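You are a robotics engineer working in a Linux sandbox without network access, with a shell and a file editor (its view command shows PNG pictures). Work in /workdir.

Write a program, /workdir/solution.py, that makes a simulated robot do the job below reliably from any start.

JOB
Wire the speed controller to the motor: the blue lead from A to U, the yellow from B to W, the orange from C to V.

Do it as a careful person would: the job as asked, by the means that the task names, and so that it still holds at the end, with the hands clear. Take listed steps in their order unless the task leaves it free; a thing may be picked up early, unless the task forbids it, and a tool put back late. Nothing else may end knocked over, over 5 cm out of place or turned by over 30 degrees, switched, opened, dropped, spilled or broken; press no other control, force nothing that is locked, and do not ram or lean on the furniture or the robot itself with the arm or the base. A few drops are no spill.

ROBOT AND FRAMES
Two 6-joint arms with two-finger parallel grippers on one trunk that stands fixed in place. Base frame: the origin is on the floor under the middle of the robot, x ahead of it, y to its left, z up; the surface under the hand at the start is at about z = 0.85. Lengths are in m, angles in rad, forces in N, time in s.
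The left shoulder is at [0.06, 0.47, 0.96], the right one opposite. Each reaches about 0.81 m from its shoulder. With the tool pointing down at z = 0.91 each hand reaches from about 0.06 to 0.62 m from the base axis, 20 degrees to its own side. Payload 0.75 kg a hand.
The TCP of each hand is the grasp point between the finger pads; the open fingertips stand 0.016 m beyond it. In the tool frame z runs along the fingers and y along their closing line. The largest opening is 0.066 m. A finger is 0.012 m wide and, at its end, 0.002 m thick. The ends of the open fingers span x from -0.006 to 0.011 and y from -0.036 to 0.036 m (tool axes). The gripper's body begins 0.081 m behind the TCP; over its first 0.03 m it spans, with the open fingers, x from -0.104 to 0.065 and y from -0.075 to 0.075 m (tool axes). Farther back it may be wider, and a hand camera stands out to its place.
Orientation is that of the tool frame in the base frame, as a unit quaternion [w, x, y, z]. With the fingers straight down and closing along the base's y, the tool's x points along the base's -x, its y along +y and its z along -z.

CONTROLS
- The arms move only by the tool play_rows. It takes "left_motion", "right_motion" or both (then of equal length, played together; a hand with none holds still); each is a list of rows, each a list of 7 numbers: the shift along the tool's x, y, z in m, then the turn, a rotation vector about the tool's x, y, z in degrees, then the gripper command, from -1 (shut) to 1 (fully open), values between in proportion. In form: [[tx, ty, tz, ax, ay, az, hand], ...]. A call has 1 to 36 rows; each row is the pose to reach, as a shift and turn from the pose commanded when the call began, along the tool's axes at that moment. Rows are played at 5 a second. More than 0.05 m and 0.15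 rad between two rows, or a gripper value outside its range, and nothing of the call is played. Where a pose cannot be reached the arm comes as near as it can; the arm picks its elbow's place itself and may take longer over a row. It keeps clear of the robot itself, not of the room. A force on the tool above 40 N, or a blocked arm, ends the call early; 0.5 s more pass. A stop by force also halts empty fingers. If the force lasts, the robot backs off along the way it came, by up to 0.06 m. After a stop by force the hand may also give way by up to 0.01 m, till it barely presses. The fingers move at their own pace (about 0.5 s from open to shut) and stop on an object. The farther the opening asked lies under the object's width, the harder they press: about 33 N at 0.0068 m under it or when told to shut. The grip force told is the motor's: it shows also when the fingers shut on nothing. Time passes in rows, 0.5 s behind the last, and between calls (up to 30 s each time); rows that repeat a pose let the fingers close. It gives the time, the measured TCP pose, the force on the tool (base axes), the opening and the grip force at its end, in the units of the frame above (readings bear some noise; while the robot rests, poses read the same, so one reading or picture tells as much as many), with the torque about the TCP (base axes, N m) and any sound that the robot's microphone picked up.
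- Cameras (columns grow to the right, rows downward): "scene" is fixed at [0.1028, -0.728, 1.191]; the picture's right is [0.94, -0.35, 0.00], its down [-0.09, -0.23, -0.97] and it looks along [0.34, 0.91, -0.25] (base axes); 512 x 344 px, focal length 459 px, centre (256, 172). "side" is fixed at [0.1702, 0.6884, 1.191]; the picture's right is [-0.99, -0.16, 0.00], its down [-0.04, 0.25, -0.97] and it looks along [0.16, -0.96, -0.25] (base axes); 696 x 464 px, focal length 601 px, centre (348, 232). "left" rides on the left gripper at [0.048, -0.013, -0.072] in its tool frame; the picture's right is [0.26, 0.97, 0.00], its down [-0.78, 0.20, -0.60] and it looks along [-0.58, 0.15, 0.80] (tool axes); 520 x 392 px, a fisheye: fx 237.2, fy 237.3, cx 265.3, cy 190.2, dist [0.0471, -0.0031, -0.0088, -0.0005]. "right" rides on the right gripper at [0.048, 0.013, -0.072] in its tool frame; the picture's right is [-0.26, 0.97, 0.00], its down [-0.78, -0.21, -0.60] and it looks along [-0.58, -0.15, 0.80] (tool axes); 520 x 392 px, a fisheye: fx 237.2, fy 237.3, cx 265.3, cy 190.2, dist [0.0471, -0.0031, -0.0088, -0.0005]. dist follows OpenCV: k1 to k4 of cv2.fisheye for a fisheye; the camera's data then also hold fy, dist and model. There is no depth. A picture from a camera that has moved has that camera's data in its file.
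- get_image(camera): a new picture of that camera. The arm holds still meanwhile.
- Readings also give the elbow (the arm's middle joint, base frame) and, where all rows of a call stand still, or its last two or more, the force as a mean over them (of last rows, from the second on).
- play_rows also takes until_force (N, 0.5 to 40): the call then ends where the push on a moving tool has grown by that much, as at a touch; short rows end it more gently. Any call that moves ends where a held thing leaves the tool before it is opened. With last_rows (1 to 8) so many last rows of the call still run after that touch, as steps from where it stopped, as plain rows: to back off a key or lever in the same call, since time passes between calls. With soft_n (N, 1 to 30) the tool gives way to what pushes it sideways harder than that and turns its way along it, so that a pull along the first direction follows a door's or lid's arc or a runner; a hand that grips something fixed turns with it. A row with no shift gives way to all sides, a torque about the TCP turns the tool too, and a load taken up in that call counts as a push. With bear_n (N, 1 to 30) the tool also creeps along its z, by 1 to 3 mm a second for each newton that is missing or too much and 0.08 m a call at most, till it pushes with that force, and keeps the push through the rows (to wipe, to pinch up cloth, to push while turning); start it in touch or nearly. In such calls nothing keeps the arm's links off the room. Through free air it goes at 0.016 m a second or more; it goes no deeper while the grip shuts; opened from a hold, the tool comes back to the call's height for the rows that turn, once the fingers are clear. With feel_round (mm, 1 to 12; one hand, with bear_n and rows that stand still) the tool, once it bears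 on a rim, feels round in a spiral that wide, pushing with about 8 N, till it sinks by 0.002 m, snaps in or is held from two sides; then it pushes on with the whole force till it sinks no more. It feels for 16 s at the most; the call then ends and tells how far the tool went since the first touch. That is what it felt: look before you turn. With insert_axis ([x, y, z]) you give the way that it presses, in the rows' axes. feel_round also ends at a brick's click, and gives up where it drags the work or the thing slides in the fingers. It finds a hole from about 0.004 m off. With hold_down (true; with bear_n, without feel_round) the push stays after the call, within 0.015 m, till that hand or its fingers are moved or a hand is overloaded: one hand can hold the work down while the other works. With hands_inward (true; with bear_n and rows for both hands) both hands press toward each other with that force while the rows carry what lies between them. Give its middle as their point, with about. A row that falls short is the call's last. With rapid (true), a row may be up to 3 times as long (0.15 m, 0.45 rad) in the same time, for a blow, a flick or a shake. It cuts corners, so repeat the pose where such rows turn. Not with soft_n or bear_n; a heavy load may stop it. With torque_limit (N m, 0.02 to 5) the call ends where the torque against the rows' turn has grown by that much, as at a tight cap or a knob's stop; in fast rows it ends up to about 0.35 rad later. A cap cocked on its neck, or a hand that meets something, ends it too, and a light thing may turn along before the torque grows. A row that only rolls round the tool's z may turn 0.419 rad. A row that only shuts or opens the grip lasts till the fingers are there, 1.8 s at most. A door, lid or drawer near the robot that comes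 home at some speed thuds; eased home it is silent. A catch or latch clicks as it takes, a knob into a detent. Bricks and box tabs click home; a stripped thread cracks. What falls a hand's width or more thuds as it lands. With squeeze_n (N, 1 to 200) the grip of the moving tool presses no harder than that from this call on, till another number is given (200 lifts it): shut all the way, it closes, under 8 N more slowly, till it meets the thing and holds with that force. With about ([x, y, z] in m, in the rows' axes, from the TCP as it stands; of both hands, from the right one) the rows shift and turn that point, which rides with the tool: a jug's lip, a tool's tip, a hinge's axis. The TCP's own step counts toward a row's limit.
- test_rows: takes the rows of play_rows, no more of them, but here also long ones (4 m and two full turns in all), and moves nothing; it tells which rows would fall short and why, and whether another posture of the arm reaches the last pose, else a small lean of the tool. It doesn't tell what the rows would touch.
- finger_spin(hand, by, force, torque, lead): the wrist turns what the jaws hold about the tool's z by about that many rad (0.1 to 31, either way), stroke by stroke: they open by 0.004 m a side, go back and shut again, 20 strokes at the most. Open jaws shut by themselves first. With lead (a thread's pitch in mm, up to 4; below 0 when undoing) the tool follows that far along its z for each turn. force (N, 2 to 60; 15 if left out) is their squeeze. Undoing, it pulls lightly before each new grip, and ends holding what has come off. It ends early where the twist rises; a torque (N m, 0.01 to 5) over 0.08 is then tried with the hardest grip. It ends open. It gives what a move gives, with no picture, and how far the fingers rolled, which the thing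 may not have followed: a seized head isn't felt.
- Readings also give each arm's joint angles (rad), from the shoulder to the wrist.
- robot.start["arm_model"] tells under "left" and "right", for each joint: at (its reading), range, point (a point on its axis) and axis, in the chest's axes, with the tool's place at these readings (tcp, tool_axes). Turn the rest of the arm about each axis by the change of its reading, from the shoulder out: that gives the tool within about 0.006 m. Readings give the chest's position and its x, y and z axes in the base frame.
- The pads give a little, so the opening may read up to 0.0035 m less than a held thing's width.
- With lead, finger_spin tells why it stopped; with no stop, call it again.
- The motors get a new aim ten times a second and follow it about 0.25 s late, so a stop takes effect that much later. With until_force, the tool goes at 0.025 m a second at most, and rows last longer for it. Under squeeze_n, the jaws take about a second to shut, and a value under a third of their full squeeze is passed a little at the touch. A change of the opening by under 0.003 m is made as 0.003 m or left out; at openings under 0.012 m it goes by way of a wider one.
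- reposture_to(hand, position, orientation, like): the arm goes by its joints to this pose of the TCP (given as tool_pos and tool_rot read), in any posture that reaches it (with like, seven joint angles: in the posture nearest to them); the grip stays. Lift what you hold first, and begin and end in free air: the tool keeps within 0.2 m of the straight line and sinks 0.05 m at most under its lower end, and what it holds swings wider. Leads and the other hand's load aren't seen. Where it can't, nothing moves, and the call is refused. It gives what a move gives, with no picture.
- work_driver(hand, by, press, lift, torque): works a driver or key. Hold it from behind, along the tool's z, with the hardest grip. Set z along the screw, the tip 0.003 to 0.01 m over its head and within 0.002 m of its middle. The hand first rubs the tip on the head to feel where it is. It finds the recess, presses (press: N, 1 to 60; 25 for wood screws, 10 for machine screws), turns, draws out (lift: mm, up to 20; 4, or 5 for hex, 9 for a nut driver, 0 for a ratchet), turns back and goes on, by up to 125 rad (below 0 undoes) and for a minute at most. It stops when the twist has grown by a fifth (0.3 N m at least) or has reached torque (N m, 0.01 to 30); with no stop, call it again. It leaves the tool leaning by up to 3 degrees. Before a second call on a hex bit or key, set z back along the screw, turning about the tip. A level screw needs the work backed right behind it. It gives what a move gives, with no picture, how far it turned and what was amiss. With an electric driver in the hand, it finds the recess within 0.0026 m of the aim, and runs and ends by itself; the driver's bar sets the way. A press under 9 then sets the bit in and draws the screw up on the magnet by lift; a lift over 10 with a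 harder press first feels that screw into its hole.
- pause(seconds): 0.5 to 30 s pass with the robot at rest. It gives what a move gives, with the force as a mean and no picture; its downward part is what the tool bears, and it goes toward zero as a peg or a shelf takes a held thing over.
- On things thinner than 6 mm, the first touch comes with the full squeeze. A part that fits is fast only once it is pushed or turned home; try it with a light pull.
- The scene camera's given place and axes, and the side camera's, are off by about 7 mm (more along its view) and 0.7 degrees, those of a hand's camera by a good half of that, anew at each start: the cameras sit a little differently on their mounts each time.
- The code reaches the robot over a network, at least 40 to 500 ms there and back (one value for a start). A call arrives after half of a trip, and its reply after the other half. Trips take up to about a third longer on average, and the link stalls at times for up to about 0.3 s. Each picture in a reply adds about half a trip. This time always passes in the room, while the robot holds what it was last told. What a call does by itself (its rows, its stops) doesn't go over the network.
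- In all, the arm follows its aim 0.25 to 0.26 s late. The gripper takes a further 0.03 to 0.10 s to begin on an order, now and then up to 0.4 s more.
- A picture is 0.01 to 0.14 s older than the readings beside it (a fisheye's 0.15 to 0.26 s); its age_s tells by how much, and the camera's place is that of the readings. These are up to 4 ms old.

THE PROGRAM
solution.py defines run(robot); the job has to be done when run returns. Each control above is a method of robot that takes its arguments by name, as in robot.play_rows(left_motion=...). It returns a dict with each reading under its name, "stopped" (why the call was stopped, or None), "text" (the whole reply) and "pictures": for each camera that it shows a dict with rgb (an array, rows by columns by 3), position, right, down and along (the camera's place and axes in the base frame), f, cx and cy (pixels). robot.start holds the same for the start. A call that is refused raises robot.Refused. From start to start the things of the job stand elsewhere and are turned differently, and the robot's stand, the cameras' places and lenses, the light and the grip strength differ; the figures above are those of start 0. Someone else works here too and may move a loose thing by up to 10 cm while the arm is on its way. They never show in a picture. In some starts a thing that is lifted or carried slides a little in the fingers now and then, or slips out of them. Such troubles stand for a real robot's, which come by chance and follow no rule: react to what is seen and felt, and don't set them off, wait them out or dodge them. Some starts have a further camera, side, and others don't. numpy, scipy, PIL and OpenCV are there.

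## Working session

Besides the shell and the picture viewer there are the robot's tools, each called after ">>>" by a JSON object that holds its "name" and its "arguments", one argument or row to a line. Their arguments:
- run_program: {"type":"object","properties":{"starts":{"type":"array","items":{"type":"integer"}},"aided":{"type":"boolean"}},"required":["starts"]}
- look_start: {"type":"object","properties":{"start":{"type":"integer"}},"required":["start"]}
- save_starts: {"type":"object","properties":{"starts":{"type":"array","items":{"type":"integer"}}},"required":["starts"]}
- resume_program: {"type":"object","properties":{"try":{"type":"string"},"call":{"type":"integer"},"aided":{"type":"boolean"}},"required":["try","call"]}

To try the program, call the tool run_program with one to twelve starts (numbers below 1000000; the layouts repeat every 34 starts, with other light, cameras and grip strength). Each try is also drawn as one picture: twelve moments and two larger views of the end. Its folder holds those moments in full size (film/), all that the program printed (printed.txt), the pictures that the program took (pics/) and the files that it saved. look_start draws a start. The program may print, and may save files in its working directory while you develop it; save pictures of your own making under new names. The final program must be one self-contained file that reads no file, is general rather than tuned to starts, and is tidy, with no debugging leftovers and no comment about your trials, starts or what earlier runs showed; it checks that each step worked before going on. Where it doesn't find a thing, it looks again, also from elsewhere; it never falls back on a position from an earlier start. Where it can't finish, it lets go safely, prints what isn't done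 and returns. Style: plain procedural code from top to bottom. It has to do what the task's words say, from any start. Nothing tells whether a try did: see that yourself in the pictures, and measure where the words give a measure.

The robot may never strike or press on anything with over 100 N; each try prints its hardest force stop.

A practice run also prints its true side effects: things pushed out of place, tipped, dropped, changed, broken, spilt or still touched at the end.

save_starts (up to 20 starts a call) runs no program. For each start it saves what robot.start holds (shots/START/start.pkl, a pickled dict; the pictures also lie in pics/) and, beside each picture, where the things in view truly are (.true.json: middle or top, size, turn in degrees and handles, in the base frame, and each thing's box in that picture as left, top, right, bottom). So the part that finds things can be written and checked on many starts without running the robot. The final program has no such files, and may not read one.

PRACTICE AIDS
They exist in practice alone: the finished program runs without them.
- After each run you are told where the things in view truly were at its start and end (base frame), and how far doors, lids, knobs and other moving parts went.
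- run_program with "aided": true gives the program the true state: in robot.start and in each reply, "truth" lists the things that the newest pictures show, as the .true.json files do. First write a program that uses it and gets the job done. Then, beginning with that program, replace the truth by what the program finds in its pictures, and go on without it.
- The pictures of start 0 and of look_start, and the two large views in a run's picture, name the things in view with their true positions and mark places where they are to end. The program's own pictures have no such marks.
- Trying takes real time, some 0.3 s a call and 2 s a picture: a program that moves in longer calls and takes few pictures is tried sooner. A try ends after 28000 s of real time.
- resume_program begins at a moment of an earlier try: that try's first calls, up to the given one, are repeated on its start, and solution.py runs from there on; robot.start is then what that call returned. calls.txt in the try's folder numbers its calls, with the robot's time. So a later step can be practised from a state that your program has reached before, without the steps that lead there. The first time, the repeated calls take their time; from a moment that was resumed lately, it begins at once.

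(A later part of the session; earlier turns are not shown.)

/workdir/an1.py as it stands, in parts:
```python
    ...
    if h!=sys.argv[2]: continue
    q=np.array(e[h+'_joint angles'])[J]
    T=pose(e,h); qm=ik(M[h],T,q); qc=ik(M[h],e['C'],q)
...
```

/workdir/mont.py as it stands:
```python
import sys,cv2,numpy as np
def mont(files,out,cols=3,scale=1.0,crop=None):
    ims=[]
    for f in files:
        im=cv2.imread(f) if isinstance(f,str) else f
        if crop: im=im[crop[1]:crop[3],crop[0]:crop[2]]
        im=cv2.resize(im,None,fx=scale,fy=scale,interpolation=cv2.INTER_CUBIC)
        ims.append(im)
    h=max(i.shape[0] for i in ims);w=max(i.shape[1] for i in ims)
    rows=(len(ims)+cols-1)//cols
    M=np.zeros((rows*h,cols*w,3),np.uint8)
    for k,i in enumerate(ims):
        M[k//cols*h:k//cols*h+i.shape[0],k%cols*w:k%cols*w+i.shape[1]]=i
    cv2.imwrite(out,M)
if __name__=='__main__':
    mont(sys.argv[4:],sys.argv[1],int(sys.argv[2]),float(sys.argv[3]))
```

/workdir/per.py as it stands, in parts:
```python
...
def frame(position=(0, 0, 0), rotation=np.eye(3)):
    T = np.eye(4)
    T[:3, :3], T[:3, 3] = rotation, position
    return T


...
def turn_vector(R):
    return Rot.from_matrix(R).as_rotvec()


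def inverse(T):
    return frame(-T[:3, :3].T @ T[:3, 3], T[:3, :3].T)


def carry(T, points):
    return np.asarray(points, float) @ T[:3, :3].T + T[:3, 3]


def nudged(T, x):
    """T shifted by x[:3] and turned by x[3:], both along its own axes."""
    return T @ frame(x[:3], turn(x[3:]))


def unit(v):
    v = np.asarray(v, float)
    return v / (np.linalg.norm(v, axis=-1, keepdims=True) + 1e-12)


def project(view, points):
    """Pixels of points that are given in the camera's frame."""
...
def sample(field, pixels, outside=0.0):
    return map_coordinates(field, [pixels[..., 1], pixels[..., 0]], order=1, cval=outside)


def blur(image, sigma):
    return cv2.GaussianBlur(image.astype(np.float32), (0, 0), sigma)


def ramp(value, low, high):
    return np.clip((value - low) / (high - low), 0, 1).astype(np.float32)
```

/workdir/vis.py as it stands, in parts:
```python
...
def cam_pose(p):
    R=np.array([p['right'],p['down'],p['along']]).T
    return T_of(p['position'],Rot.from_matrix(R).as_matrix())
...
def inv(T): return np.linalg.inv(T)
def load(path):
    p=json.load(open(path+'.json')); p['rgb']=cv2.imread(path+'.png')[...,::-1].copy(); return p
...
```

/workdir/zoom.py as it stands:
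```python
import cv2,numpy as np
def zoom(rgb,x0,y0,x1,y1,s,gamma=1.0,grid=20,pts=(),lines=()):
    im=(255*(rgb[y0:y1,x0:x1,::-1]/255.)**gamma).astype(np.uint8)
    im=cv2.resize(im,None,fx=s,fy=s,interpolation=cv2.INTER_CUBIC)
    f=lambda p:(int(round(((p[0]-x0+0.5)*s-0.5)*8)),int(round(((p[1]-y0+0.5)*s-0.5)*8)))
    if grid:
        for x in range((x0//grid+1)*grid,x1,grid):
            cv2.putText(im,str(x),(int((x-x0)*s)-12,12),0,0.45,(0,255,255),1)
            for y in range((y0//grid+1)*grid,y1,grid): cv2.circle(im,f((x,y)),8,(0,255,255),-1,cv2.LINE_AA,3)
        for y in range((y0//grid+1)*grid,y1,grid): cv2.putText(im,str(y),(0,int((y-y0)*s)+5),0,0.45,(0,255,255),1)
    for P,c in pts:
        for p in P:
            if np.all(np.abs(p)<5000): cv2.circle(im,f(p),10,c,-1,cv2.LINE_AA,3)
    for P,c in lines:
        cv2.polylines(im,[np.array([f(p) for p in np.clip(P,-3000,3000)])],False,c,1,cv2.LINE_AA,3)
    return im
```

```bash
cd /workdir; cat >> per.py <<'E'


# ---------------------------------------------------------------- pictures

# Outline of one finger in the tool frame, y counted outward from the pad.
TIP_BACK, TIP_FRONT = np.array([0.0051, 0.0006, 0.0218]), np.array([-0.0042, -0.0001, 0.0193])
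ROOT_FRONT, KNUCKLE = np.array([-0.0319, 0.0077, -0.055]), np.array([0.0149, 0.0237, -0.0293])
HUES = {"blue": (200, 240), "yellow": (37, 66), "orange": (13, 33), "red": (-20, 12)}


def between(a, b, count, start=0.0, stop=1.0):
    return np.asarray(a) + np.linspace(start, stop, count)[:, None] * (np.asarray(b) - np.asarray(a))


def finger_point(point, side, opening):
    return np.array([point[0], side * (opening / 2 + point[1]), point[2]])


def finger_mask(view, mount, opening):
    """The pixels that show the hand itself or lie outside the lens."""
    mask = np.zeros(view["rgb"].shape[:2], np.uint8)
    for side in (-1, 1):
        bulge = [KNUCKLE + d for d in ([0.004, 0, -0.002], [0.010, 0.004, -0.008], [0.02, 0.05, -0.02], [0, 0.07, -0.06], [-0.03, 0.03, -0.085], [-0.032, 0, -0.075])]
        for ring in ([ROOT_FRONT, TIP_FRONT, TIP_BACK, KNUCKLE] + bulge[:5], [ROOT_FRONT, TIP_FRONT, TIP_BACK, np.array([0.018, 0.006, -0.05])]):
            corners = [finger_point(p, side, opening) for p in ring]
            path = np.vstack([between(a, b, 12) for a, b in zip(corners, corners[1:] + corners[:1])])
            cv2.fillPoly(mask, [np.round(project(view, carry(inverse(mount), path))).astype(np.int32)], 1)
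    rows, columns = np.indices(mask.shape)
    return (mask > 0) | (np.hypot(columns - view["cx"], rows - view["cy"]) > 1.06 * view["f"])


def prepare(picture, gains=np.ones(3)):
    """A picture with the colour maps that the searches use."""
    view = dict(picture)
    rgb = blur(picture["rgb"], 0.6) * np.float32(gains) / 255
    hue, saturation, value = cv2.split(cv2.cvtColor(rgb, cv2.COLOR_RGB2HSV))
    hue = (hue + 60) % 360 - 60
    view["colour"], view["value"], view["chroma"] = rgb, value, saturation * value
    for name, (low, high) in HUES.items():
        fits = ramp(hue, low - 3, low + 3) * ramp(-hue, -high - 3, -high + 3)
        view[name] = fits * ramp(saturation, 0.45, 0.6) * (ramp(value, 0.1, 0.2) if name == "red" else ramp(value, 0.28, 0.48))
    view["pale"] = ramp(rgb.min(2), 0.2, 0.36) * ramp(rgb[..., 0] - rgb[..., 2], -0.12, -0.04) * ramp(-saturation, -0.62, -0.5)
    view["hidden"] = np.zeros(value.shape, bool)
    return view


def edge_offsets(field, pixels, normals, reach):
    """Along each normal: how far off the field falls most steeply, and by how much it falls."""
    steps = np.arange(-reach - 1.25, reach + 1.3, 0.25)
    profile = sample(field, pixels[:, None] + steps[None, :, None] * normals[:, None])
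    fall = profile[:, :-10] - profile[:, 10:]
    best = np.argmax(fall * (1 - 0.3 * (steps[5:-5] / reach) ** 2), 1)
    peak = fall[np.arange(len(best)), best]
    weight = np.maximum(fall - 0.6 * peak[:, None], 0) * (np.abs(steps[5:-5] - steps[5:-5][best, None]) < 2.1) + 1e-12
    inner = (best > 0) & (best < fall.shape[1] - 1)
    return (weight * steps[5:-5]).sum(1) / weight.sum(1), peak * inner


def match_edges(view, T, points, outward, field, reach, least):
    """Rows (point, normal, found pixel) for the model's edge points that show in the picture."""
    pixels = project(view, carry(T, points))
    along = unit(project(view, carry(T, points + 1e-4 * outward[1])) - pixels)
    normals = np.stack([along[:, 1], -along[:, 0]], 1)
    normals *= np.sign(((project(view, carry(T, points + 1e-4 * outward[0])) - pixels) * normals).sum(1))[:, None]
    offset, fall = edge_offsets(field, pixels, normals, reach)
    found = pixels + offset[:, None] * normals
    good = fall > least
    for step in (-2.5, 2.5):
        good &= sample(view["hidden"].astype(np.float32), found + step * normals, 1.0) < 0.1
    return np.hstack([points, normals, found])[good]


def misfit(view, T, rows):
    return ((project(view, carry(T, rows[:, :3])) - rows[:, 5:7]) * rows[:, 3:5]).sum(1)


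def least_squares(residuals, x, spread, scale, rounds=4):
    """Robust Gauss-Newton with a zero-mean prior; gives x and its covariance."""
    x = np.array(x, float)
    for _ in range(rounds):
        r = residuals(x)
        J = np.stack([(residuals(x + 1e-5 * e) - r) / 1e-5 for e in np.eye(len(x))], 1)
        w = 1 / (1 + (r / scale) ** 2) ** 1.5
        H = J.T @ (J * w[:, None]) + np.diag(1 / np.square(spread))
        x -= np.linalg.solve(H, J.T @ (w * r) + x / np.square(spread))
    return x, np.linalg.inv(H)


# ---------------------------------------------------------------- the test stand
# Its frame: origin on the bench under the middle of the socket faces, x into them, y left, z up.
G = dict(s0=0.050, pitch=0.036, sz=0.028, sx=-0.0003, inner=0.032, outer=0.140, bottom=0.010, l0=0.038, l1=0.0535, top=0.055, back=0.021, backc=0.019, cinner=0.032, couter=0.140)


def sockets(G=G):
    ys = G["s0"] + G["pitch"] * np.arange(3)
    return {n: np.array([G["sx"], y, G["sz"]]) for n, y in zip("CBAUVW", np.r_[ys, -ys])}


def stand_patches():
    """Points on and round the stand, with how much red and how much pale speak for each."""
    rows = []
    for y in np.arange(0.036, 0.14, 0.009):
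        rows += [(0, y, 0.015, 1, -1), (0, y, 0.020, 1, -1), (0, y, 0.036, 0.5, -0.5), (0, y, 0.042, -1, 1), (0, y, 0.050, -1, 1), (0.010, y, 0.055, -1, 1),
                 (0, y, 0.005, -1, -1), (-0.012, y, 0, -1, -1),
                 (0, -y, 0.015, -1, 1), (0, -y, 0.020, -1, 1), (0, -y, 0.038, -1, 1), (0, -y, 0.050, -1, 1), (0.010, -y, 0.055, -1, 1),
                 (0, -y, 0.005, -1, -1), (-0.012, -y, 0, -1, -1), (0.032, -y, 0.055, -0.5, -0.5)]
    for z in np.arange(0.012, 0.05, 0.005):
        rows += [(0, y, z, -1, -1) for y in (-0.152, -0.145, -0.018, 0.018, 0.145, 0.152)]
    rows += [(*p, -2, -2) for p in sockets().values()]
    return np.array(rows)


def stand_scores(view, poses, smooth):
    """How well the stand's colours fit at each pose (stand to camera), from -1 to 1."""
    patches = stand_patches()
    pixels = project(view, np.einsum("nij,pj->npi", poses[:, :3, :3], patches[:, :3]) + poses[:, None, :3, 3])
    columns = np.clip(np.round(pixels[..., 0]).astype(int), 0, view["rgb"].shape[1] - 1)
    rows = np.clip(np.round(pixels[..., 1]).astype(int), 0, view["rgb"].shape[0] - 1)
    total = 0
    for name, weight in (("red", patches[:, 3]), ("pale", patches[:, 4])):
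        field = blur(view[name] * ~view["hidden"], smooth)
        field[[0, -1]], field[:, [0, -1]] = 0, 0
        total = total + field[rows, columns] @ weight
    return total / np.maximum(patches[:, 3:], 0).sum()


def search_stand(view, guess, spread):
    """The stand's pose in the camera, searched widely round a guess, and its score."""
    random = np.random.default_rng(0)
    seeds, spread = np.zeros((1, 6)), np.array(spread, float)
    for count, shrink, smooth in ((6000, 1, 4), (3000, 0.4, 2.5), (2000, 0.25, 2), (1500, 0.15, 1.5), (1000, 0.08, 1)):
        x = seeds[random.integers(len(seeds), size=count)] + random.normal(size=(count, 6)) * spread * shrink
        x = np.vstack([seeds, x])
        moves = np.tile(np.eye(4), (len(x), 1, 1))
        moves[:, :3, 3], moves[:, :3, :3] = x[:, :3], Rot.from_rotvec(x[:, 3:]).as_matrix()
        scores = stand_scores(view, guess @ moves, smooth)
        order = np.argsort(0.004 * ((x / spread) ** 2).sum(1) - scores)
        seeds = x[order[:15]]
    return nudged(guess, seeds[0]), scores[order[0]]


def stand_edges(G=G):
    """Straight edges: two ends, the side on which the field is lower, and the field."""
    X, Y, Z = np.eye(3)
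    i, o, ci, co = G["inner"], G["outer"], G["cinner"], G["couter"]
    return [([0, i, G["l0"]], [0, o, G["l0"]], -Z, "green"), ([0, i, G["bottom"]], [0, o, G["bottom"]], -Z, "redness"),
            ([0, i, G["l1"]], [0, o, G["l1"]], Z, "green"), ([G["back"], i, G["top"]], [G["back"], o, G["top"]], X, "green"),
            ([0, i, G["bottom"]], [0, i, G["l0"]], -Y, "redness"), ([0, o, G["bottom"]], [0, o, G["l0"]], Y, "redness"),
            ([0, -ci, G["bottom"]], [0, -co, G["bottom"]], -Z, "value"), ([G["backc"], -ci, G["top"]], [G["backc"], -co, G["top"]], X, "value"),
            ([0, -ci, G["bottom"]], [0, -ci, G["top"]], Y, "value"), ([0, -co, G["bottom"]], [0, -co, G["top"]], -Y, "value")]


def match_socket(view, T, name, reach, G=G):
    """The pixel at which this socket shows, searched within reach (m) on its face, or None."""
    centre, cell, half = sockets(G)[name], 0.00025, 30
    span = half + int(reach / cell)
    across, up = np.meshgrid(*[np.arange(-span, span + 1) * cell] * 2)
    pixels = project(view, carry(T, centre + np.stack([0 * up, across, up], -1)))
    shown = sample(view["hidden"].astype(np.float32), pixels, 1.0) < 0.1
    patch = sample(view["colour"][..., 0], pixels).astype(np.float32)
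    radius = np.hypot(across, up)[span - half:span + half + 1, span - half:span + half + 1]
    pattern = np.select([radius < 0.0022, radius < 0.0032, radius < 0.0041, radius < 0.0062], [0.05, 0.85, 0.1, 0.45], 1.0)
    size = np.linalg.norm(T[:3, :3] @ centre + T[:3, 3]) / view["f"] / cell
    disc = (radius < 0.0075).astype(np.float32)
    best = (0.6, None)
    for soft in (0.8, 1.4):
        scores = np.nan_to_num(cv2.matchTemplate(patch, blur(pattern, soft * size), cv2.TM_CCOEFF_NORMED, mask=disc), posinf=0, neginf=0)
        row, column = np.unravel_index(scores.argmax(), scores.shape)
        if 0 < row < len(scores) - 1 and 0 < column < len(scores) - 1 and scores[row, column] > best[0]:
            if shown[row:row + 2 * half + 1, column:column + 2 * half + 1][radius < 0.0062].mean() > 0.97:
                shift = [(a - c) / (2 * (a - 2 * b + c) - 1e-9) for a, b, c in (scores[row, column - 1:column + 2], scores[row - 1:row + 2, column])]
                spot = centre + np.array([0, column + shift[0] + half - span, row + shift[1] + half - span]) * cell
                best = (scores[row, column], project(view, carry(T, spot)))
    return best[1]


def match_stand(view, T, reach, G=G):
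    """Rows that tie the stand's edges and sockets to the picture, and the sockets seen."""
    rgb, eye = view["colour"], inverse(T)[:3, 3]
    fields = {"green": rgb[..., 1], "value": rgb[..., 0], "redness": rgb[..., 0] - rgb[..., 1]}
    rows, seen, tags = [], [], []
    for k, (a, b, out, field) in enumerate(stand_edges(G)):
        if abs(out[1]) > 0.5 and (eye - a) @ out > -0.003 or out[0] > 0.5 and eye[2] < a[2] + 0.03:
            continue
        count = int(np.linalg.norm(np.subtract(b, a)) / 0.005)
        rows.append(match_edges(view, T, between(a, b, count, 0.6 / count, 1 - 0.6 / count), (out, unit(np.subtract(b, a))), fields[field], reach, 0.06))
        tags += [k] * len(rows[-1])
    for name, centre in sockets(G).items():
        pixel = match_socket(view, T, name, 0.0007 * reach + 0.0005, G)
        if pixel is not None:
            rows += [[[*centre, 2.5, 0, *pixel], [*centre, 0, 2.5, *pixel]]]
            seen.append(name)
            tags += [name] * 2
    return np.vstack(rows), seen, tags


def fit_stand(view, guess, spread, about=(0, 0, 0.028), reaches=(7, 4, 2.5, 2)):
    """The stand's pose in the camera, refined from a guess that is good to a few pixels."""
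    pivot, x = frame(about), np.zeros(6)
    pose = lambda x: nudged(guess @ pivot, x) @ inverse(pivot)
    for reach in reaches:
        rows, seen, tags = match_stand(view, pose(x), reach)
        x, covariance = least_squares(lambda x: misfit(view, pose(x), rows) / 0.6, x, spread, reach / 1.2)
    return pose(x), np.sqrt(np.diag(covariance)), rows, seen, tags
E
cat > st3.py <<'E'
import pickle,sys,time
from per import *
from vis import cam_pose
from kin import pose
from zoom import *
from mont import mont
np.set_printoptions(linewidth=200,precision=1,suppress=True)
MN=pickle.load(open('MN.pkl','rb')); fx=pickle.load(open('fing.pkl','rb'))[12:].reshape(3,2,6)
ims=[];OUT=[]
for si,s in enumerate([0,7,12]):
    L,st,P=pickle.load(open(f'runs/006_start{s}/log.pkl','rb'))
    c=[t for t in st['truth'] if t['name']=='motor test stand'][0]['centre']; S=frame([c[0]-0.032,c[1],0.85])
    for hi,h in enumerate(['left','right']):
        mount=nudged(MN[h],fx[si,hi])
        w=[e for e in P if e['cam']==h][0]['p']['rgb'][170:230,220:300].reshape(-1,3).mean(0); gains=w.mean()/w; print(s,h,gains*100)
        for e in P:
            if e['cam']!=h or e['tag']!='stand': continue
            t0=time.time()
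            v=prepare(e['p'],gains); v['hidden']=finger_mask(v,mount,0.066)
            C=cam_pose(e['p'])@inverse(MN[h])@mount
            T0,sc=search_stand(v,inverse(C)@S,[.012,.012,.012,.06,.06,.06])
            T,sd,rows,seen,tags=fit_stand(v,T0,[.01,.01,.01,.1,.1,.1])
            tool=S@inverse(T)@inverse(mount); rd=cam_pose(e['p'])@inverse(MN[h])
            print('%.2f'%sc,len(rows),''.join(seen).ljust(6),'rms %.2f'%np.median(np.abs(misfit(v,T,rows))),(tool[:3,3]-rd[:3,3])*1000,np.degrees(turn_vector(tool[:3,:3]@rd[:3,:3].T)),'sd',sd[:3]*1000,np.degrees(sd[3:]),'%.1f'%(time.time()-t0))
            OUT.append(dict(s=s,h=h,e=e,T=T,sd=sd,gains=gains,mount=mount,S=S,rd=rd,seen=seen,sc=sc))
            im=e['p']['rgb'].copy(); im[v['hidden']]//=2; im[v['hidden'],2]+=40
            ims.append(zoom(im,0,0,520,330,1.25,0.7,0,[(project(v,carry(T,rows[:,:3])),(0,255,0))]))
pickle.dump(OUT,open('st3.pkl','wb'))
mont([ims[k] for k in [1,3,5,7,9,26,28,38,41]],'v/a.png',3)
E
python3 st3.py
```

```text
0 left [ 94.4  98.8 107.8]
0.53 64 CU     rms 0.21 [  3.5 -20.4  -5.4] [ 6.7 -1.   4.5] sd [0.6 0.3 0.7] [0.8 0.6 0.6] 0.9
0.51 101 CBA    rms 0.26 [ 2.5 -1.8  4. ] [ 0.9  0.4 -0.5] sd [1.  0.2 1. ] [0.5 0.4 0.6] 0.8
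0.42 58 CU     rms 0.23 [-0.9 -7.7 -0. ] [ 3.1 -0.   2.1] sd [0.4 0.2 0.3] [0.4 0.5 0.5] 0.8
0.51 92 CBA    rms 0.28 [-3.1 -3.1  2. ] [ 1.6 -1.1 -0. ] sd [0.6 0.2 0.5] [0.3 0.3 0.4] 0.9
0.75 132 CBUVW  rms 0.26 [-7.6 -0.4 -0.4] [ 1.8 -0.6 -0.4] sd [0.2 0.2 0.1] [0.1 0.3 0.1] 0.8
0.50 90 CBA    rms 0.35 [-4.6 -0.3  1.7] [ 1.4 -0.8 -0.8] sd [1.  0.2 0.6] [0.3 0.3 0.6] 0.9
0.34 60 UW     rms 0.32 [-6.7 -3.  -1.9] [ 1.8 -0.7 -0. ] sd [0.6 0.3 0.3] [0.1 0.4 0.2] 0.8
0.41 55 UVW    rms 0.19 [-6.3 -3.3 -4.8] [ 1.6 -2.4  0.6] sd [0.9 0.2 0.5] [0.2 0.6 0.4] 0.8
0.48 77 CB     rms 0.31 [ -7.8 -12.9   5.2] [ 1.  -0.4  1. ] sd [0.8 0.6 0.3] [0.2 0.6 0.7] 0.8
0.53 73 AUVW   rms 0.13 [0.6 1.3 1.3] [ 1.4 -0.5 -0.3] sd [0.8 0.3 0.4] [0.2 0.8 0.3] 0.8
0.18 38 C      rms 0.19 [6.4 1.4 6.5] [-0.6  1.5 -2.7] sd [2.1 0.3 1.5] [0.7 0.8 1. ] 0.8
0.47 94 CBA    rms 0.26 [6.9 7.2 3.8] [-0.5  0.2 -1.7] sd [1.6 0.2 1.7] [1.  0.4 0.9] 0.9
0 right [ 95.2  98.4 107.2]
0.51 96 BU     rms 0.20 [ 11.3 -24.8  -1.5] [7.7 4.9 3.2] sd [0.7 0.2 0.7] [0.4 0.4 0.4] 0.8
0.47 72 UVW    rms 0.18 [-0.6 -1.7 -3.6] [ 1.9  1.3 -1.2] sd [0.9 0.2 0.7] [0.4 0.7 0.5] 0.8
0.41 55 CU     rms 0.22 [  1.1 -10.6   5.3] [4.1 4.4 1.5] sd [0.4 0.2 0.3] [0.4 0.5 0.5] 0.9
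0.52 55 UVW    rms 0.20 [-3.7  0.1 -0.9] [ 2.6  1.2 -1.1] sd [0.6 0.1 0.5] [0.3 0.6 0.3] 0.8
0.70 141 CBAUVW rms 0.39 [ 0.5 -2.8  2.7] [ 2.2  4.4 -1.5] sd [0.1 0.1 0.1] [0.1 0.3 0.1] 0.9
0.38 47 UVW    rms 0.36 [-2.4 -1.1 -2.2] [ 2.3 -0.  -1.6] sd [0.7 0.2 0.3] [0.2 0.6 0.5] 0.9
0.45 71 A      rms 0.25 [-0.8 -8.1  3.4] [ 2.5  4.2 -0.8] sd [0.5 1.  0.3] [0.2 0.5 0.3] 0.8
0.48 94 CBA    rms 0.31 [-5.3 -1.5  6.4] [ 0.7  4.2 -4.3] sd [0.8 0.3 0.4] [0.2 0.3 0.4] 0.9
0.50 64 UV     rms 0.22 [-7.9 -5.6  5.7] [2.6 3.8 0.5] sd [0.8 0.3 0.3] [0.2 0.7 0.6] 0.8
0.53 100 CBA    rms 0.23 [-1.9 -4.1 17.9] [ 0.9  6.  -2.7] sd [1.3 1.2 0.8] [0.3 0.6 0.4] 0.8
0.26 22        rms 0.22 [-38.1 -12.9  27. ] [ -3.7   1.2 -10. ] sd [5.3 9.9 3.6] [2.3 5.5 3.1] 0.9
0.45 66 UVW    rms 0.14 [-1.4  2.3 -5.5] [ 1.2  0.3 -2. ] sd [1.  0.2 0.9] [0.6 0.7 0.6] 0.8
7 left [ 87.  102.8 113.9]
0.51 62 CU     rms 0.22 [ 11.3 -16.7  -2.6] [ 8.3  0.3 -1.3] sd [1.1 0.5 1.2] [0.9 0.7 0.7] 0.8
0.49 98 CBA    rms 0.31 [9.8 5.3 8.3] [ 3.   2.5 -5.4] sd [1.1 0.2 1. ] [0.6 0.4 0.7] 0.9
0.41 51 CU     rms 0.29 [ 2.2 -2.6  2.9] [ 5.4  0.3 -2.9] sd [0.4 0.2 0.3] [0.4 0.5 0.6] 0.8
0.49 86 CBA    rms 0.26 [0.4 4.  5.6] [ 3.1  1.3 -5.8] sd [0.8 0.2 0.5] [0.4 0.2 0.5] 0.8
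0.70 125 CUVW   rms 0.29 [-6.   4.7  0.5] [ 3.4  0.  -5.9] sd [0.2 0.3 0.1] [0.1 0.2 0.1] 0.9
0.50 94 CBA    rms 0.28 [-1.9  4.8  5.3] [ 4.2  1.7 -4.4] sd [0.4 0.1 0.3] [0.2 0.3 0.3] 0.8
0.29 53 UW     rms 0.18 [-3.8  2.2 -1.5] [ 3.9 -1.3 -5.8] sd [0.7 0.5 0.4] [0.1 0.4 0.2] 0.8
0.40 57 UVW    rms 0.11 [-1.4  2.8 -2.2] [ 3.5 -2.2 -5.1] sd [0.7 0.2 0.5] [0.2 0.6 0.3] 0.9
0.37 65 C      rms 0.22 [ 1.6 -7.7 12.1] [ 4.8  1.3 -1.4] sd [0.7 0.4 0.3] [0.2 0.6 0.7] 0.8
0.53 78 AUVW   rms 0.34 [2.1 7.  8.1] [ 3.1  1.3 -5.4] sd [0.6 0.3 0.3] [0.2 0.6 0.2] 0.8
0.19 40 C      rms 0.26 [13.1  1.2 12.9] [ 3.4  4.4 -5.4] sd [1.9 0.3 1.4] [0.7 0.6 0.9] 0.9
0.47 96 CBA    rms 0.24 [15.   7.9  8.6] [ 2.   3.2 -5.9] sd [1.1 0.2 1.3] [0.8 0.4 0.7] 0.8
7 right [ 99.   99.2 101.9]
0.56 92 BU     rms 0.24 [ 15.5 -31.4  -1.7] [6.5 5.4 2.1] sd [0.6 0.2 0.8] [0.4 0.4 0.3] 0.8
0.43 51 W      rms 0.33 [ 20.4 -22.   -1.9] [4.5 6.3 0.1] sd [1.6 0.5 1.2] [0.7 1.  0.7] 0.9
0.40 51 CU     rms 0.21 [  5.1 -16.3   4.8] [3.8 4.8 1.4] sd [0.4 0.2 0.3] [0.3 0.6 0.4] 0.8
0.43 50 UVW    rms 0.13 [ 1.6 -4.6  1.3] [ 0.3  1.5 -3.4] sd [0.7 0.1 0.5] [0.3 0.5 0.3] 0.8
0.68 121 CBAUVW rms 0.31 [ 2.  -4.5  2.4] [ 0.7  5.6 -2.4] sd [0.1 0.1 0.1] [0.1 0.3 0.1] 0.8
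0.39 48 VW     rms 0.27 [ 1.2 -3.5 -1. ] [ 0.1  0.4 -4. ] sd [1.1 0.2 0.6] [0.4 0.6 0.6] 0.8
0.41 69 AU     rms 0.21 [ 3.2 -6.4  2.5] [ 1.1  6.  -1.8] sd [0.3 0.3 0.2] [0.1 0.3 0.2] 0.8
0.45 90 CBA    rms 0.22 [-1.  -4.1  7.7] [-0.7  5.6 -4.6] sd [0.8 0.2 0.5] [0.3 0.3 0.4] 0.8
0.43 62 UVW    rms 0.23 [-0.3 -9.   9.1] [ 1.4  3.8 -1.7] sd [0.9 0.3 0.4] [0.2 0.7 0.6] 0.8
0.42 110        rms 0.29 [ 34.5 -60.   -1.8] [4.7 7.  5.9] sd [0.8 1.2 0.4] [0.2 0.6 0.2] 0.8
0.25 20 V      rms 0.15 [-24.1 -43.4 -16. ] [  2.1 -10.7  -2.3] sd [4.2 0.3 3.6] [2.7 1.9 4. ] 0.8
0.42 52 UVW    rms 0.11 [ 1.3 -2.1 -4.6] [-1.1 -0.4 -3.5] sd [1.5 0.3 1.5] [0.8 0.8 0.8] 0.8
12 left [ 94.4  98.3 108.2]
0.55 66 CU     rms 0.15 [  8.4 -18.5  -4.3] [7.4 1.6 3.8] sd [0.9 0.5 1.1] [0.8 0.6 0.7] 0.9
0.52 102 CBA    rms 0.24 [5.1 0.5 5.9] [ 1.6  2.7 -0.2] sd [1.  0.2 0.9] [0.5 0.4 0.6] 0.9
0.44 56 CU     rms 0.23 [ 0.7 -5.3  2.1] [3.6 2.6 2.1] sd [0.4 0.2 0.3] [0.4 0.5 0.5] 0.8
0.51 88 CBA    rms 0.27 [-3.   0.3  3.1] [ 1.8  1.3 -0.2] sd [0.8 0.2 0.5] [0.3 0.3 0.5] 0.8
0.78 135 CBUVW  rms 0.37 [-6.2  0.2 -0.7] [ 1.8  1.4 -0.6] sd [0.2 0.2 0.1] [0.1 0.2 0.1] 0.9
0.50 81        rms 0.19 [-3.9 -2.   2.5] [ 1.7  1.8 -0.8] sd [ 1.  10.   0.5] [0.3 0.3 0.6] 0.8
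0.35 56 W      rms 0.27 [-4.4 -5.1 -1.9] [2.4 1.4 0.2] sd [0.7 1.1 0.3] [0.2 0.4 0.4] 0.8
0.40 57 UVW    rms 0.13 [-3.5  0.  -4.3] [ 1.6 -0.2 -0.3] sd [0.8 0.2 0.5] [0.2 0.6 0.3] 0.9
0.47 70 C      rms 0.26 [-2.9 -8.3  8.4] [2.  2.5 2. ] sd [0.8 0.4 0.3] [0.3 0.5 0.8] 0.8
0.55 73 AUVW   rms 0.29 [1.5 4.2 4.1] [ 1.6  2.2 -0.6] sd [0.9 0.4 0.4] [0.2 0.9 0.3] 0.8
0.21 31        rms 0.28 [-1.6 27.2  8.8] [ 2.6  1.4 -0.7] sd [ 3.1 10.   1.8] [1.7 0.7 2.6] 0.8
0.46 90 CBA    rms 0.23 [9.1 3.3 6.3] [ 1.2  2.9 -0.6] sd [1.8 0.3 1.9] [1.1 0.4 1. ] 0.7
12 right [ 98.   98.  104.2]
0.46 83 U      rms 0.28 [ 19.2 -11.4   4. ] [7.5 1.7 4.6] sd [1.  0.2 1.2] [0.4 0.5 0.3] 0.8
0.28 43 VW     rms 0.10 [ 0.8  4.9 -4.7] [ 1.  -0.5  2.3] sd [1.6 0.3 1.3] [0.7 1.  0.8] 0.8
0.62 85 BVW    rms 0.20 [  5.1 -38.2   2.6] [2.9 2.6 3.8] sd [0.4 0.2 0.3] [0.2 0.5 0.2] 0.8
0.25 47 W      rms 0.21 [-3.9  5.2 -2.8] [ 0.9 -2.   2.3] sd [0.5 0.2 0.6] [0.4 0.9 0.4] 0.8
0.63 137 CBAUVW rms 0.36 [-0.   2.   2.4] [1.5 1.  2.2] sd [0.2 0.2 0.2] [0.1 0.3 0.1] 0.8
0.24 24        rms 0.16 [-1.1 24.5 -2.6] [ 1.7 -0.7  3.3] sd [ 3.6 10.   1.9] [1.  5.6 1.7] 0.8
0.67 120 CBAU   rms 0.30 [-0.9 -0.   3.3] [1.8 1.5 2.3] sd [0.4 0.2 0.3] [0.1 0.3 0.1] 0.8
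0.44 76        rms 0.21 [-5.1 -6.4  6.9] [1.7 1.2 2.4] sd [1.1 1.7 0.7] [0.6 0.4 0.8] 0.8
0.39 63 VW     rms 0.20 [-6.3  0.4 -7.5] [ 1.2 -3.5  3.7] sd [0.4 0.2 0.3] [0.1 0.8 0.2] 0.8
0.60 120        rms 0.39 [ 29.  -48.4  -2.3] [5.9 4.  9.1] sd [0.9 1.5 0.5] [0.2 0.7 0.2] 0.8
0.34 34        rms 0.18 [-0.7 -5.  -1. ] [0.5 0.5 1.1] sd [ 3.4 10.   1.7] [1.1 5.5 1.4] 0.8
0.23 37 VW     rms 0.12 [ 0.3  6.4 -5.8] [ 1.5 -1.1  1.8] sd [2.  0.2 1.7] [0.9 1.2 1.1] 0.8
```

View /workdir/v/a.png

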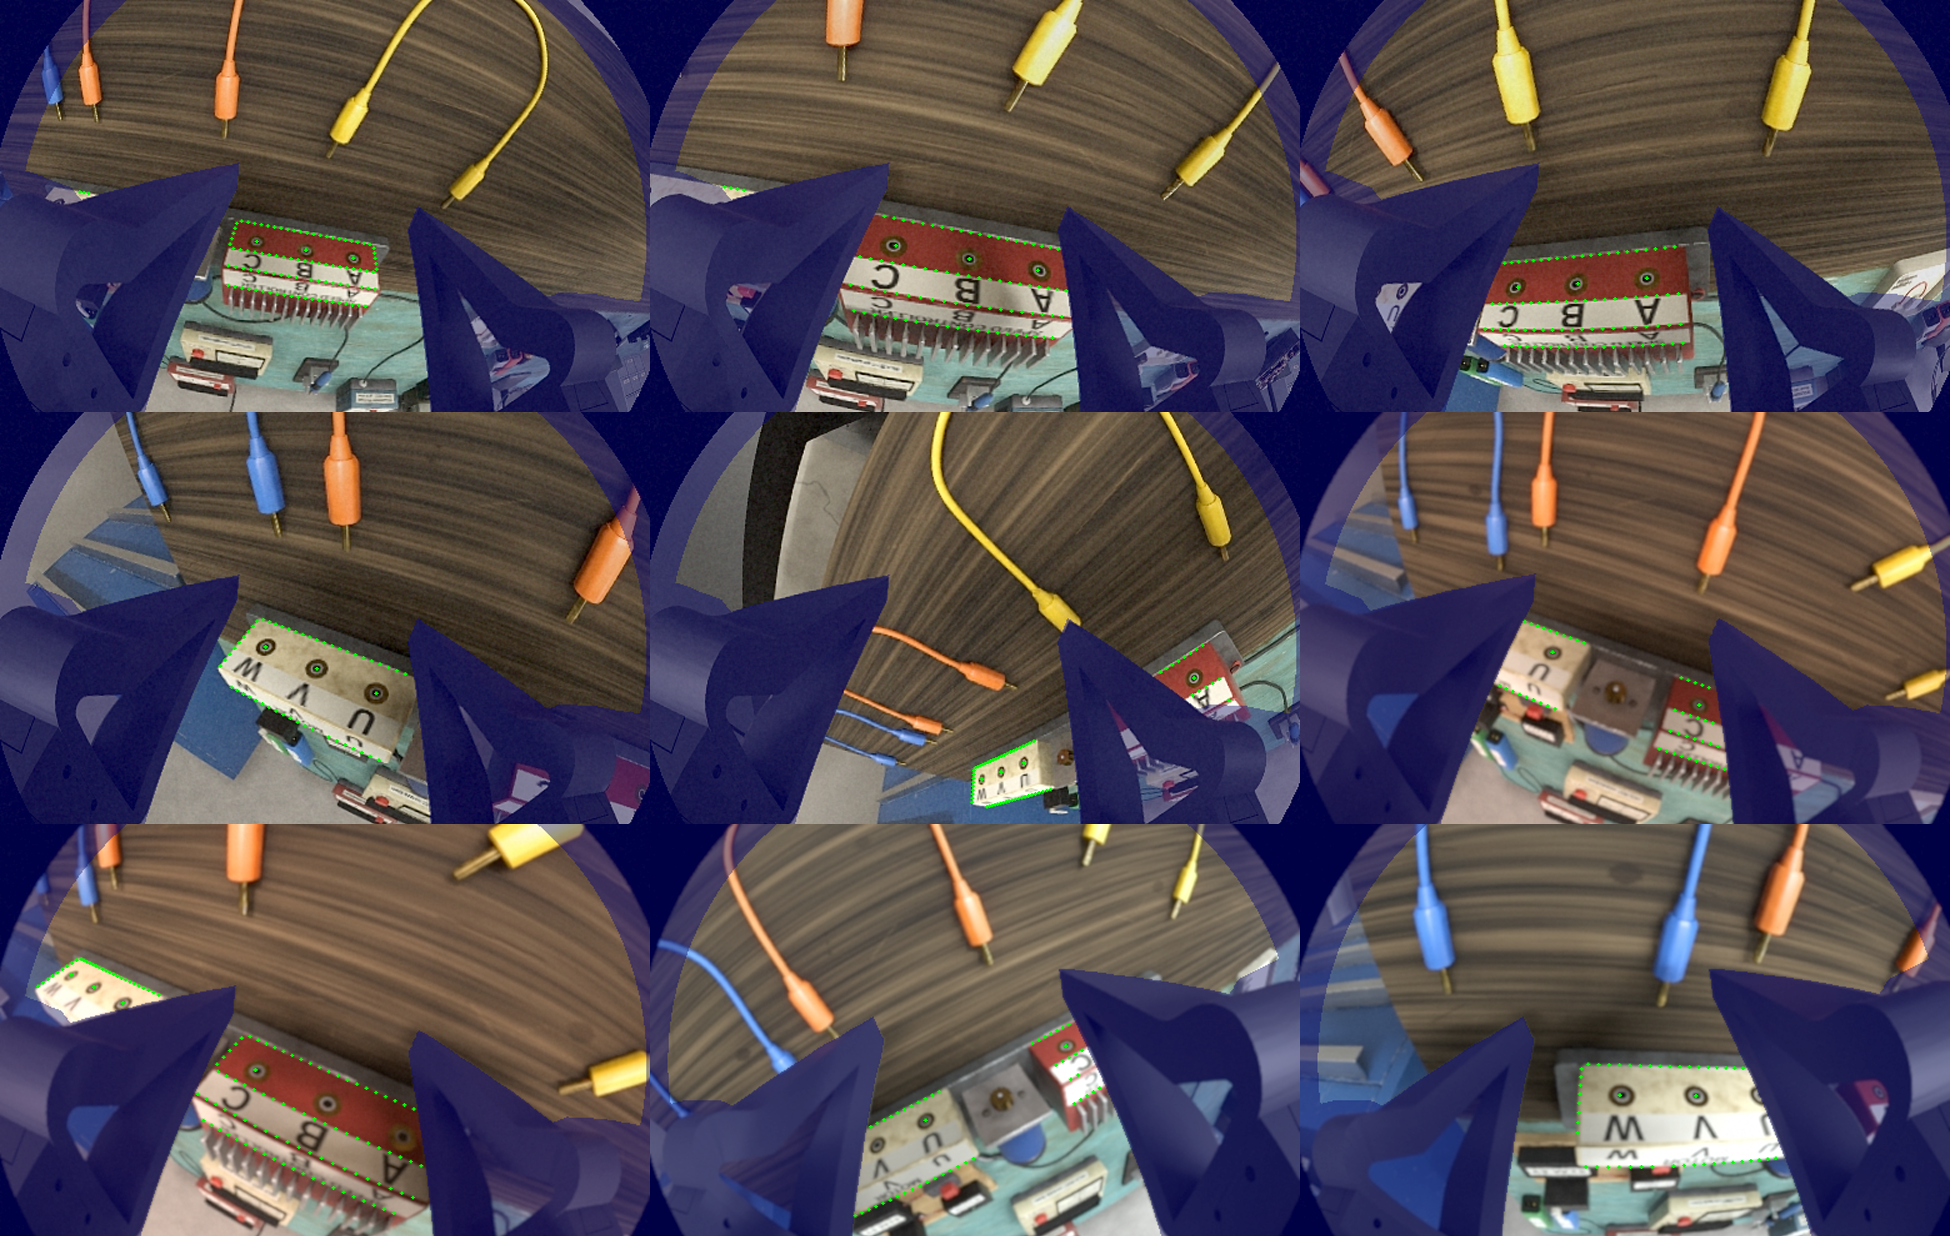

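```bash
cd /workdir; cat > st4.py <<'E'
import pickle,sys,time
from per import *
import per
np.set_printoptions(linewidth=200,precision=1,suppress=True)
OUT=[o for o in pickle.load(open('st3.pkl','rb')) if o['sc']>0.3]
for o in OUT:
    o['v']=prepare(o['e']['p'],o['gains']); o['v']['hidden']=finger_mask(o['v'],o['mount'],0.066)
keys=[k for k in G if k not in('pitch','top')]
def pts(rows,tags,G0,G1):
    P=rows[:,:3].copy(); E0,E1=stand_edges(G0),stand_edges(G1); S1=sockets(G1)
    for i,t in enumerate(tags):
        if isinstance(t,str): P[i]=S1[t]
        else: P[i]+=np.subtract(E1[t][0],E0[t][0])
    return P
for it,reach in enumerate([7,7,5,4,3,2.5,2.5]):
    H=np.eye(len(keys))/0.003**2; g=np.zeros(len(keys)); res={}
    for o in OUT:
        v=o['v']; T=o['T']; rows,seen,tags=match_stand(v,T,reach); o['seen']=seen
        if len(seen)<1: continue
        x,_=least_squares(lambda x:misfit(v,nudged(T,x),rows)/0.6,np.zeros(6),[.02]*3+[.2]*3,reach); T=o['T']=nudged(T,x)
        r=misfit(v,T,rows); w=1/(1+(r/(reach/3))**2)
        Jp=np.stack([(misfit(v,nudged(T,1e-5*e),rows)-r)/1e-5 for e in np.eye(6)],1)
        Jg=[]
        for k in keys:
            G1=dict(G); G1[k]+=1e-5; R=rows.copy(); R[:,:3]=pts(rows,tags,G,G1); Jg.append((misfit(v,T,R)-r)/1e-5)
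        Jg=np.stack(Jg,1); W=np.sqrt(w)[:,None]; Jp=Jp*W; Jg=Jg*W; rr=r*W[:,0]
        Pj=np.eye(len(r))-Jp@np.linalg.solve(Jp.T@Jp+1e-3*np.eye(6),Jp.T)
        H+=Jg.T@Pj@Jg; g+=Jg.T@Pj@rr
        for t,q in zip(tags,r): res.setdefault(t,[]).append(q)
    d=-np.linalg.solve(H,g)
    for k,q in zip(keys,d): G[k]+=q
print({k:round(q*1000,2) for k,q in G.items()})
print({t:(len(q),round(float(np.median(np.abs(q))),2)) for t,q in res.items()})
pickle.dump(dict(G),open('G.pkl','wb'))
for o in OUT:
    T,sd,rows,seen,tags=fit_stand(o['v'],o['T'],[.01]*3+[.1]*3); o['T']=T; o['sd']=sd; o['seen']=seen
    tool=o['S']@inverse(T)@inverse(o['mount']); rd=o['rd']
    if o['s']!=12: print(o['s'],o['h'],''.join(seen).ljust(6),'rms %.2f'%np.median(np.abs(misfit(o['v'],T,rows))),(tool[:3,3]-rd[:3,3])*1000,np.degrees(turn_vector(tool[:3,:3]@rd[:3,:3].T)),np.array(o['e']['r'][o['h']+'_joint angles'])[[0,1,3,4,5,6]])
    del o['v']
pickle.dump(OUT,open('st4.pkl','wb'))
E
python3 st4.py
```

```text
{'s0': np.float64(50.11), 'pitch': 36.0, 'sz': np.float64(29.03), 'sx': np.float64(-0.28), 'inner': np.float64(30.88), 'outer': np.float64(141.77), 'bottom': np.float64(11.14), 'l0': np.float64(38.66), 'l1': np.float64(53.32), 'top': 55.0, 'back': np.float64(22.0), 'backc': np.float64(22.72), 'cinner': np.float64(30.72), 'couter': np.float64(140.89)}
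{0: (713, 0.19), 1: (753, 0.22), 2: (641, 0.16), 3: (695, 0.21), 6: (752, 0.19), 7: (665, 0.21), 'C': (76, 0.34), 'U': (74, 0.4), 'V': (56, 0.28), 4: (36, 0.12), 5: (82, 0.13), 'B': (58, 0.35), 'A': (48, 0.38), 9: (151, 0.14), 'W': (52, 0.31), 8: (52, 0.2)}
0 left CUV    rms 0.18 [-0.6 -4.  -1.8] [ 2.2 -1.7  1.4] [1.  0.6 0.9 0.2 1.4 0.9]
0 left CBA    rms 0.18 [-0.7 -4.   1.3] [ 1.6 -1.7  0.3] [ 1.   0.5  1.2 -0.1  1.4  1. ]
0 left CU     rms 0.18 [-3.7 -2.9 -1.4] [ 1.5 -2.   0.3] [1.  0.6 1.2 0.  1.  1. ]
0 left CBA    rms 0.20 [-1.7 -2.3  0.3] [ 1.4 -2.2 -0.3] [ 0.9  0.6  1.2 -0.1  1.3  0.9]
0 left CBUVW  rms 0.21 [-5.3 -1.6 -1.8] [ 1.4 -1.4 -0.8] [0.8 0.4 1.6 0.2 0.6 0.8]
0 left CBA    rms 0.24 [-2.6 -0.7 -0.1] [ 1.5 -1.8 -0.5] [ 0.9  0.4  1.5 -0.1  1.   0.5]
0 left W      rms 0.12 [-5.9 -1.7 -2.9] [ 1.2 -2.  -0.8] [0.9 0.6 1.4 0.2 0.7 0.9]
0 left UVW    rms 0.13 [-5.6 -2.2 -4.9] [ 1.2 -2.9 -0.3] [1.  0.7 1.2 0.1 0.7 0.7]
0 left CBU    rms 0.27 [-4.4 -5.7  1.5] [ 0.5 -1.7 -0.6] [ 1.2  0.6  1.3 -0.4  1.   1.4]
0 left AUVW   rms 0.10 [ 0.8  2.1 -0.3] [ 1.2 -1.3 -0.5] [ 1.   0.3  1.7  0.1  0.9 -0.3]
0 left CBA    rms 0.17 [1.1 1.6 2.2] [ 0.9 -1.7 -0.3] [ 1.   0.4  1.2 -0.   1.5  1. ]
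0 right CBU    rms 0.16 [ 2.2 -5.6  6.6] [ 2.5  3.6 -0.5] [0.9 0.5 1.1 0.2 1.3 0.9]
0 right UVW    rms 0.22 [-4.5 -0.6 -0.5] [ 1.8  0.8 -1.4] [ 1.   0.4  1.4 -0.1  1.3  1. ]
0 right CU     rms 0.28 [-2.2 -2.6  5.1] [ 1.5  2.7 -1.6] [0.9 0.5 1.4 0.1 0.9 1. ]
0 right UVW    rms 0.21 [-5.5  0.   0.8] [ 2.8  0.4 -1. ] [ 0.9  0.5  1.3 -0.1  1.2  0.9]
0 right CBAUVW rms 0.22 [-1.9 -1.7  3.1] [ 1.7  2.3 -2. ] [0.8 0.4 1.7 0.2 0.6 0.7]
0 right UVW    rms 0.39 [-2.4 -1.2 -1.1] [ 2.3  0.  -1.7] [ 0.8  0.4  1.7 -0.1  0.9  0.4]
0 right AU     rms 0.26 [ 3.4 -6.5 -0. ] [3.5 3.8 0.5] [0.9 0.5 1.5 0.2 0.6 0.8]
0 right CBA    rms 0.14 [-2.9 -3.8  3.6] [ 1.8  2.9 -2. ] [1.  0.6 1.3 0.1 0.7 0.7]
0 right CUV    rms 0.20 [-4.6 -3.2  3.4] [ 2.1  3.  -0.9] [ 1.1  0.5  1.5 -0.4  0.9  1.4]
0 right CBAW   rms 0.19 [ 2.3 -2.9 12.2] [ 1.5  4.9 -1.9] [ 0.9  0.2  1.8  0.1  0.9 -0.3]
0 right UVW    rms 0.16 [-4.7  2.3  1.3] [ 1.2  0.7 -2. ] [0.9 0.3 1.4 0.  1.5 0.9]
7 left CUV    rms 0.21 [2.6 2.3 2.1] [ 3.5 -1.7 -4.4] [1.  0.3 1.4 0.2 1.2 0.9]
7 left CBA    rms 0.22 [4.9 3.7 6.7] [ 3.5  0.4 -4.9] [ 1.   0.2  1.6 -0.2  1.2  1.1]
7 left CU     rms 0.14 [0.2 2.8 1.8] [ 3.7 -1.5 -4.8] [1.  0.3 1.6 0.  0.8 1. ]
7 left CBA    rms 0.25 [1.3 4.5 3.9] [ 3.1 -0.1 -6. ] [ 0.9  0.4  1.6 -0.1  1.1  1. ]
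7 left CBVW   rms 0.21 [-4.2  2.8 -1.2] [ 3.2 -1.1 -6.3] [0.8 0.2 1.9 0.2 0.5 0.8]
7 left CBA    rms 0.17 [0.2 6.1 2.9] [ 3.4  0.1 -5.9] [ 0.9  0.2  1.9 -0.1  0.9  0.5]
7 left UVW    rms 0.14 [-1.4  3.5 -1.8] [ 3.2 -2.7 -5.6] [1.  0.5 1.6 0.1 0.6 0.8]
7 left CU     rms 0.11 [ 3.9 -2.4  9.6] [ 4.1  0.2 -2.9] [ 1.2  0.4  1.7 -0.5  0.9  1.5]
7 left AUVW   rms 0.19 [4.2 8.1 5.7] [ 2.7  0.6 -6. ] [ 1.   0.1  2.   0.1  0.8 -0.2]
7 left CBA    rms 0.16 [7.6 5.5 8.2] [ 2.7  1.1 -5.2] [ 1.   0.2  1.6 -0.   1.4  1. ]
7 right CBUV   rms 0.22 [  6.4 -11.5   7.2] [ 0.9  4.  -1.4] [1.1 0.5 1.  0.2 1.3 1. ]
7 right W      rms 0.33 [ 14.  -18.9   1.6] [ 3.7  4.7 -0.5] [ 1.1  0.5  1.3 -0.2  1.4  1.1]
7 right CUV    rms 0.24 [ 1.3 -9.5  5.7] [ 1.3  3.2 -1.2] [1.1 0.5 1.3 0.  1.  1.1]
7 right UVW    rms 0.16 [-1.1 -4.6  3.4] [ 0.5  0.2 -2.9] [ 1.   0.6  1.2 -0.2  1.2  1.1]
7 right CBAUVW rms 0.27 [ 0.2 -4.5  2.6] [ 0.5  3.3 -2.6] [0.9 0.4 1.7 0.1 0.6 1. ]
7 right VW     rms 0.23 [-0.  -4.2  0.1] [ 0.1 -0.3 -3.9] [ 1.   0.4  1.6 -0.2  0.9  0.6]
7 right BAU    rms 0.21 [ 0.8 -5.2  3.4] [ 0.5  3.9 -2.3] [1.  0.5 1.4 0.1 0.6 1. ]
7 right CBA    rms 0.17 [ 0.8 -5.9  5.2] [ 0.4  4.3 -2.8] [ 1.1  0.7  1.2 -0.   0.7  0.9]
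7 right UVW    rms 0.25 [ 2.  -5.8  6.4] [ 0.7  2.7 -3.3] [ 1.3  0.6  1.3 -0.4  1.   1.5]
7 right        rms 0.32 [ 33.6 -58.9  -2.7] [4.4 5.8 5.9] [ 1.1  0.2  1.8  0.   0.9 -0.1]
7 right UVW    rms 0.12 [-1.4 -3.3  3.6] [-0.8  0.3 -3.1] [ 1.1  0.4  1.3 -0.   1.5  1.1]
```

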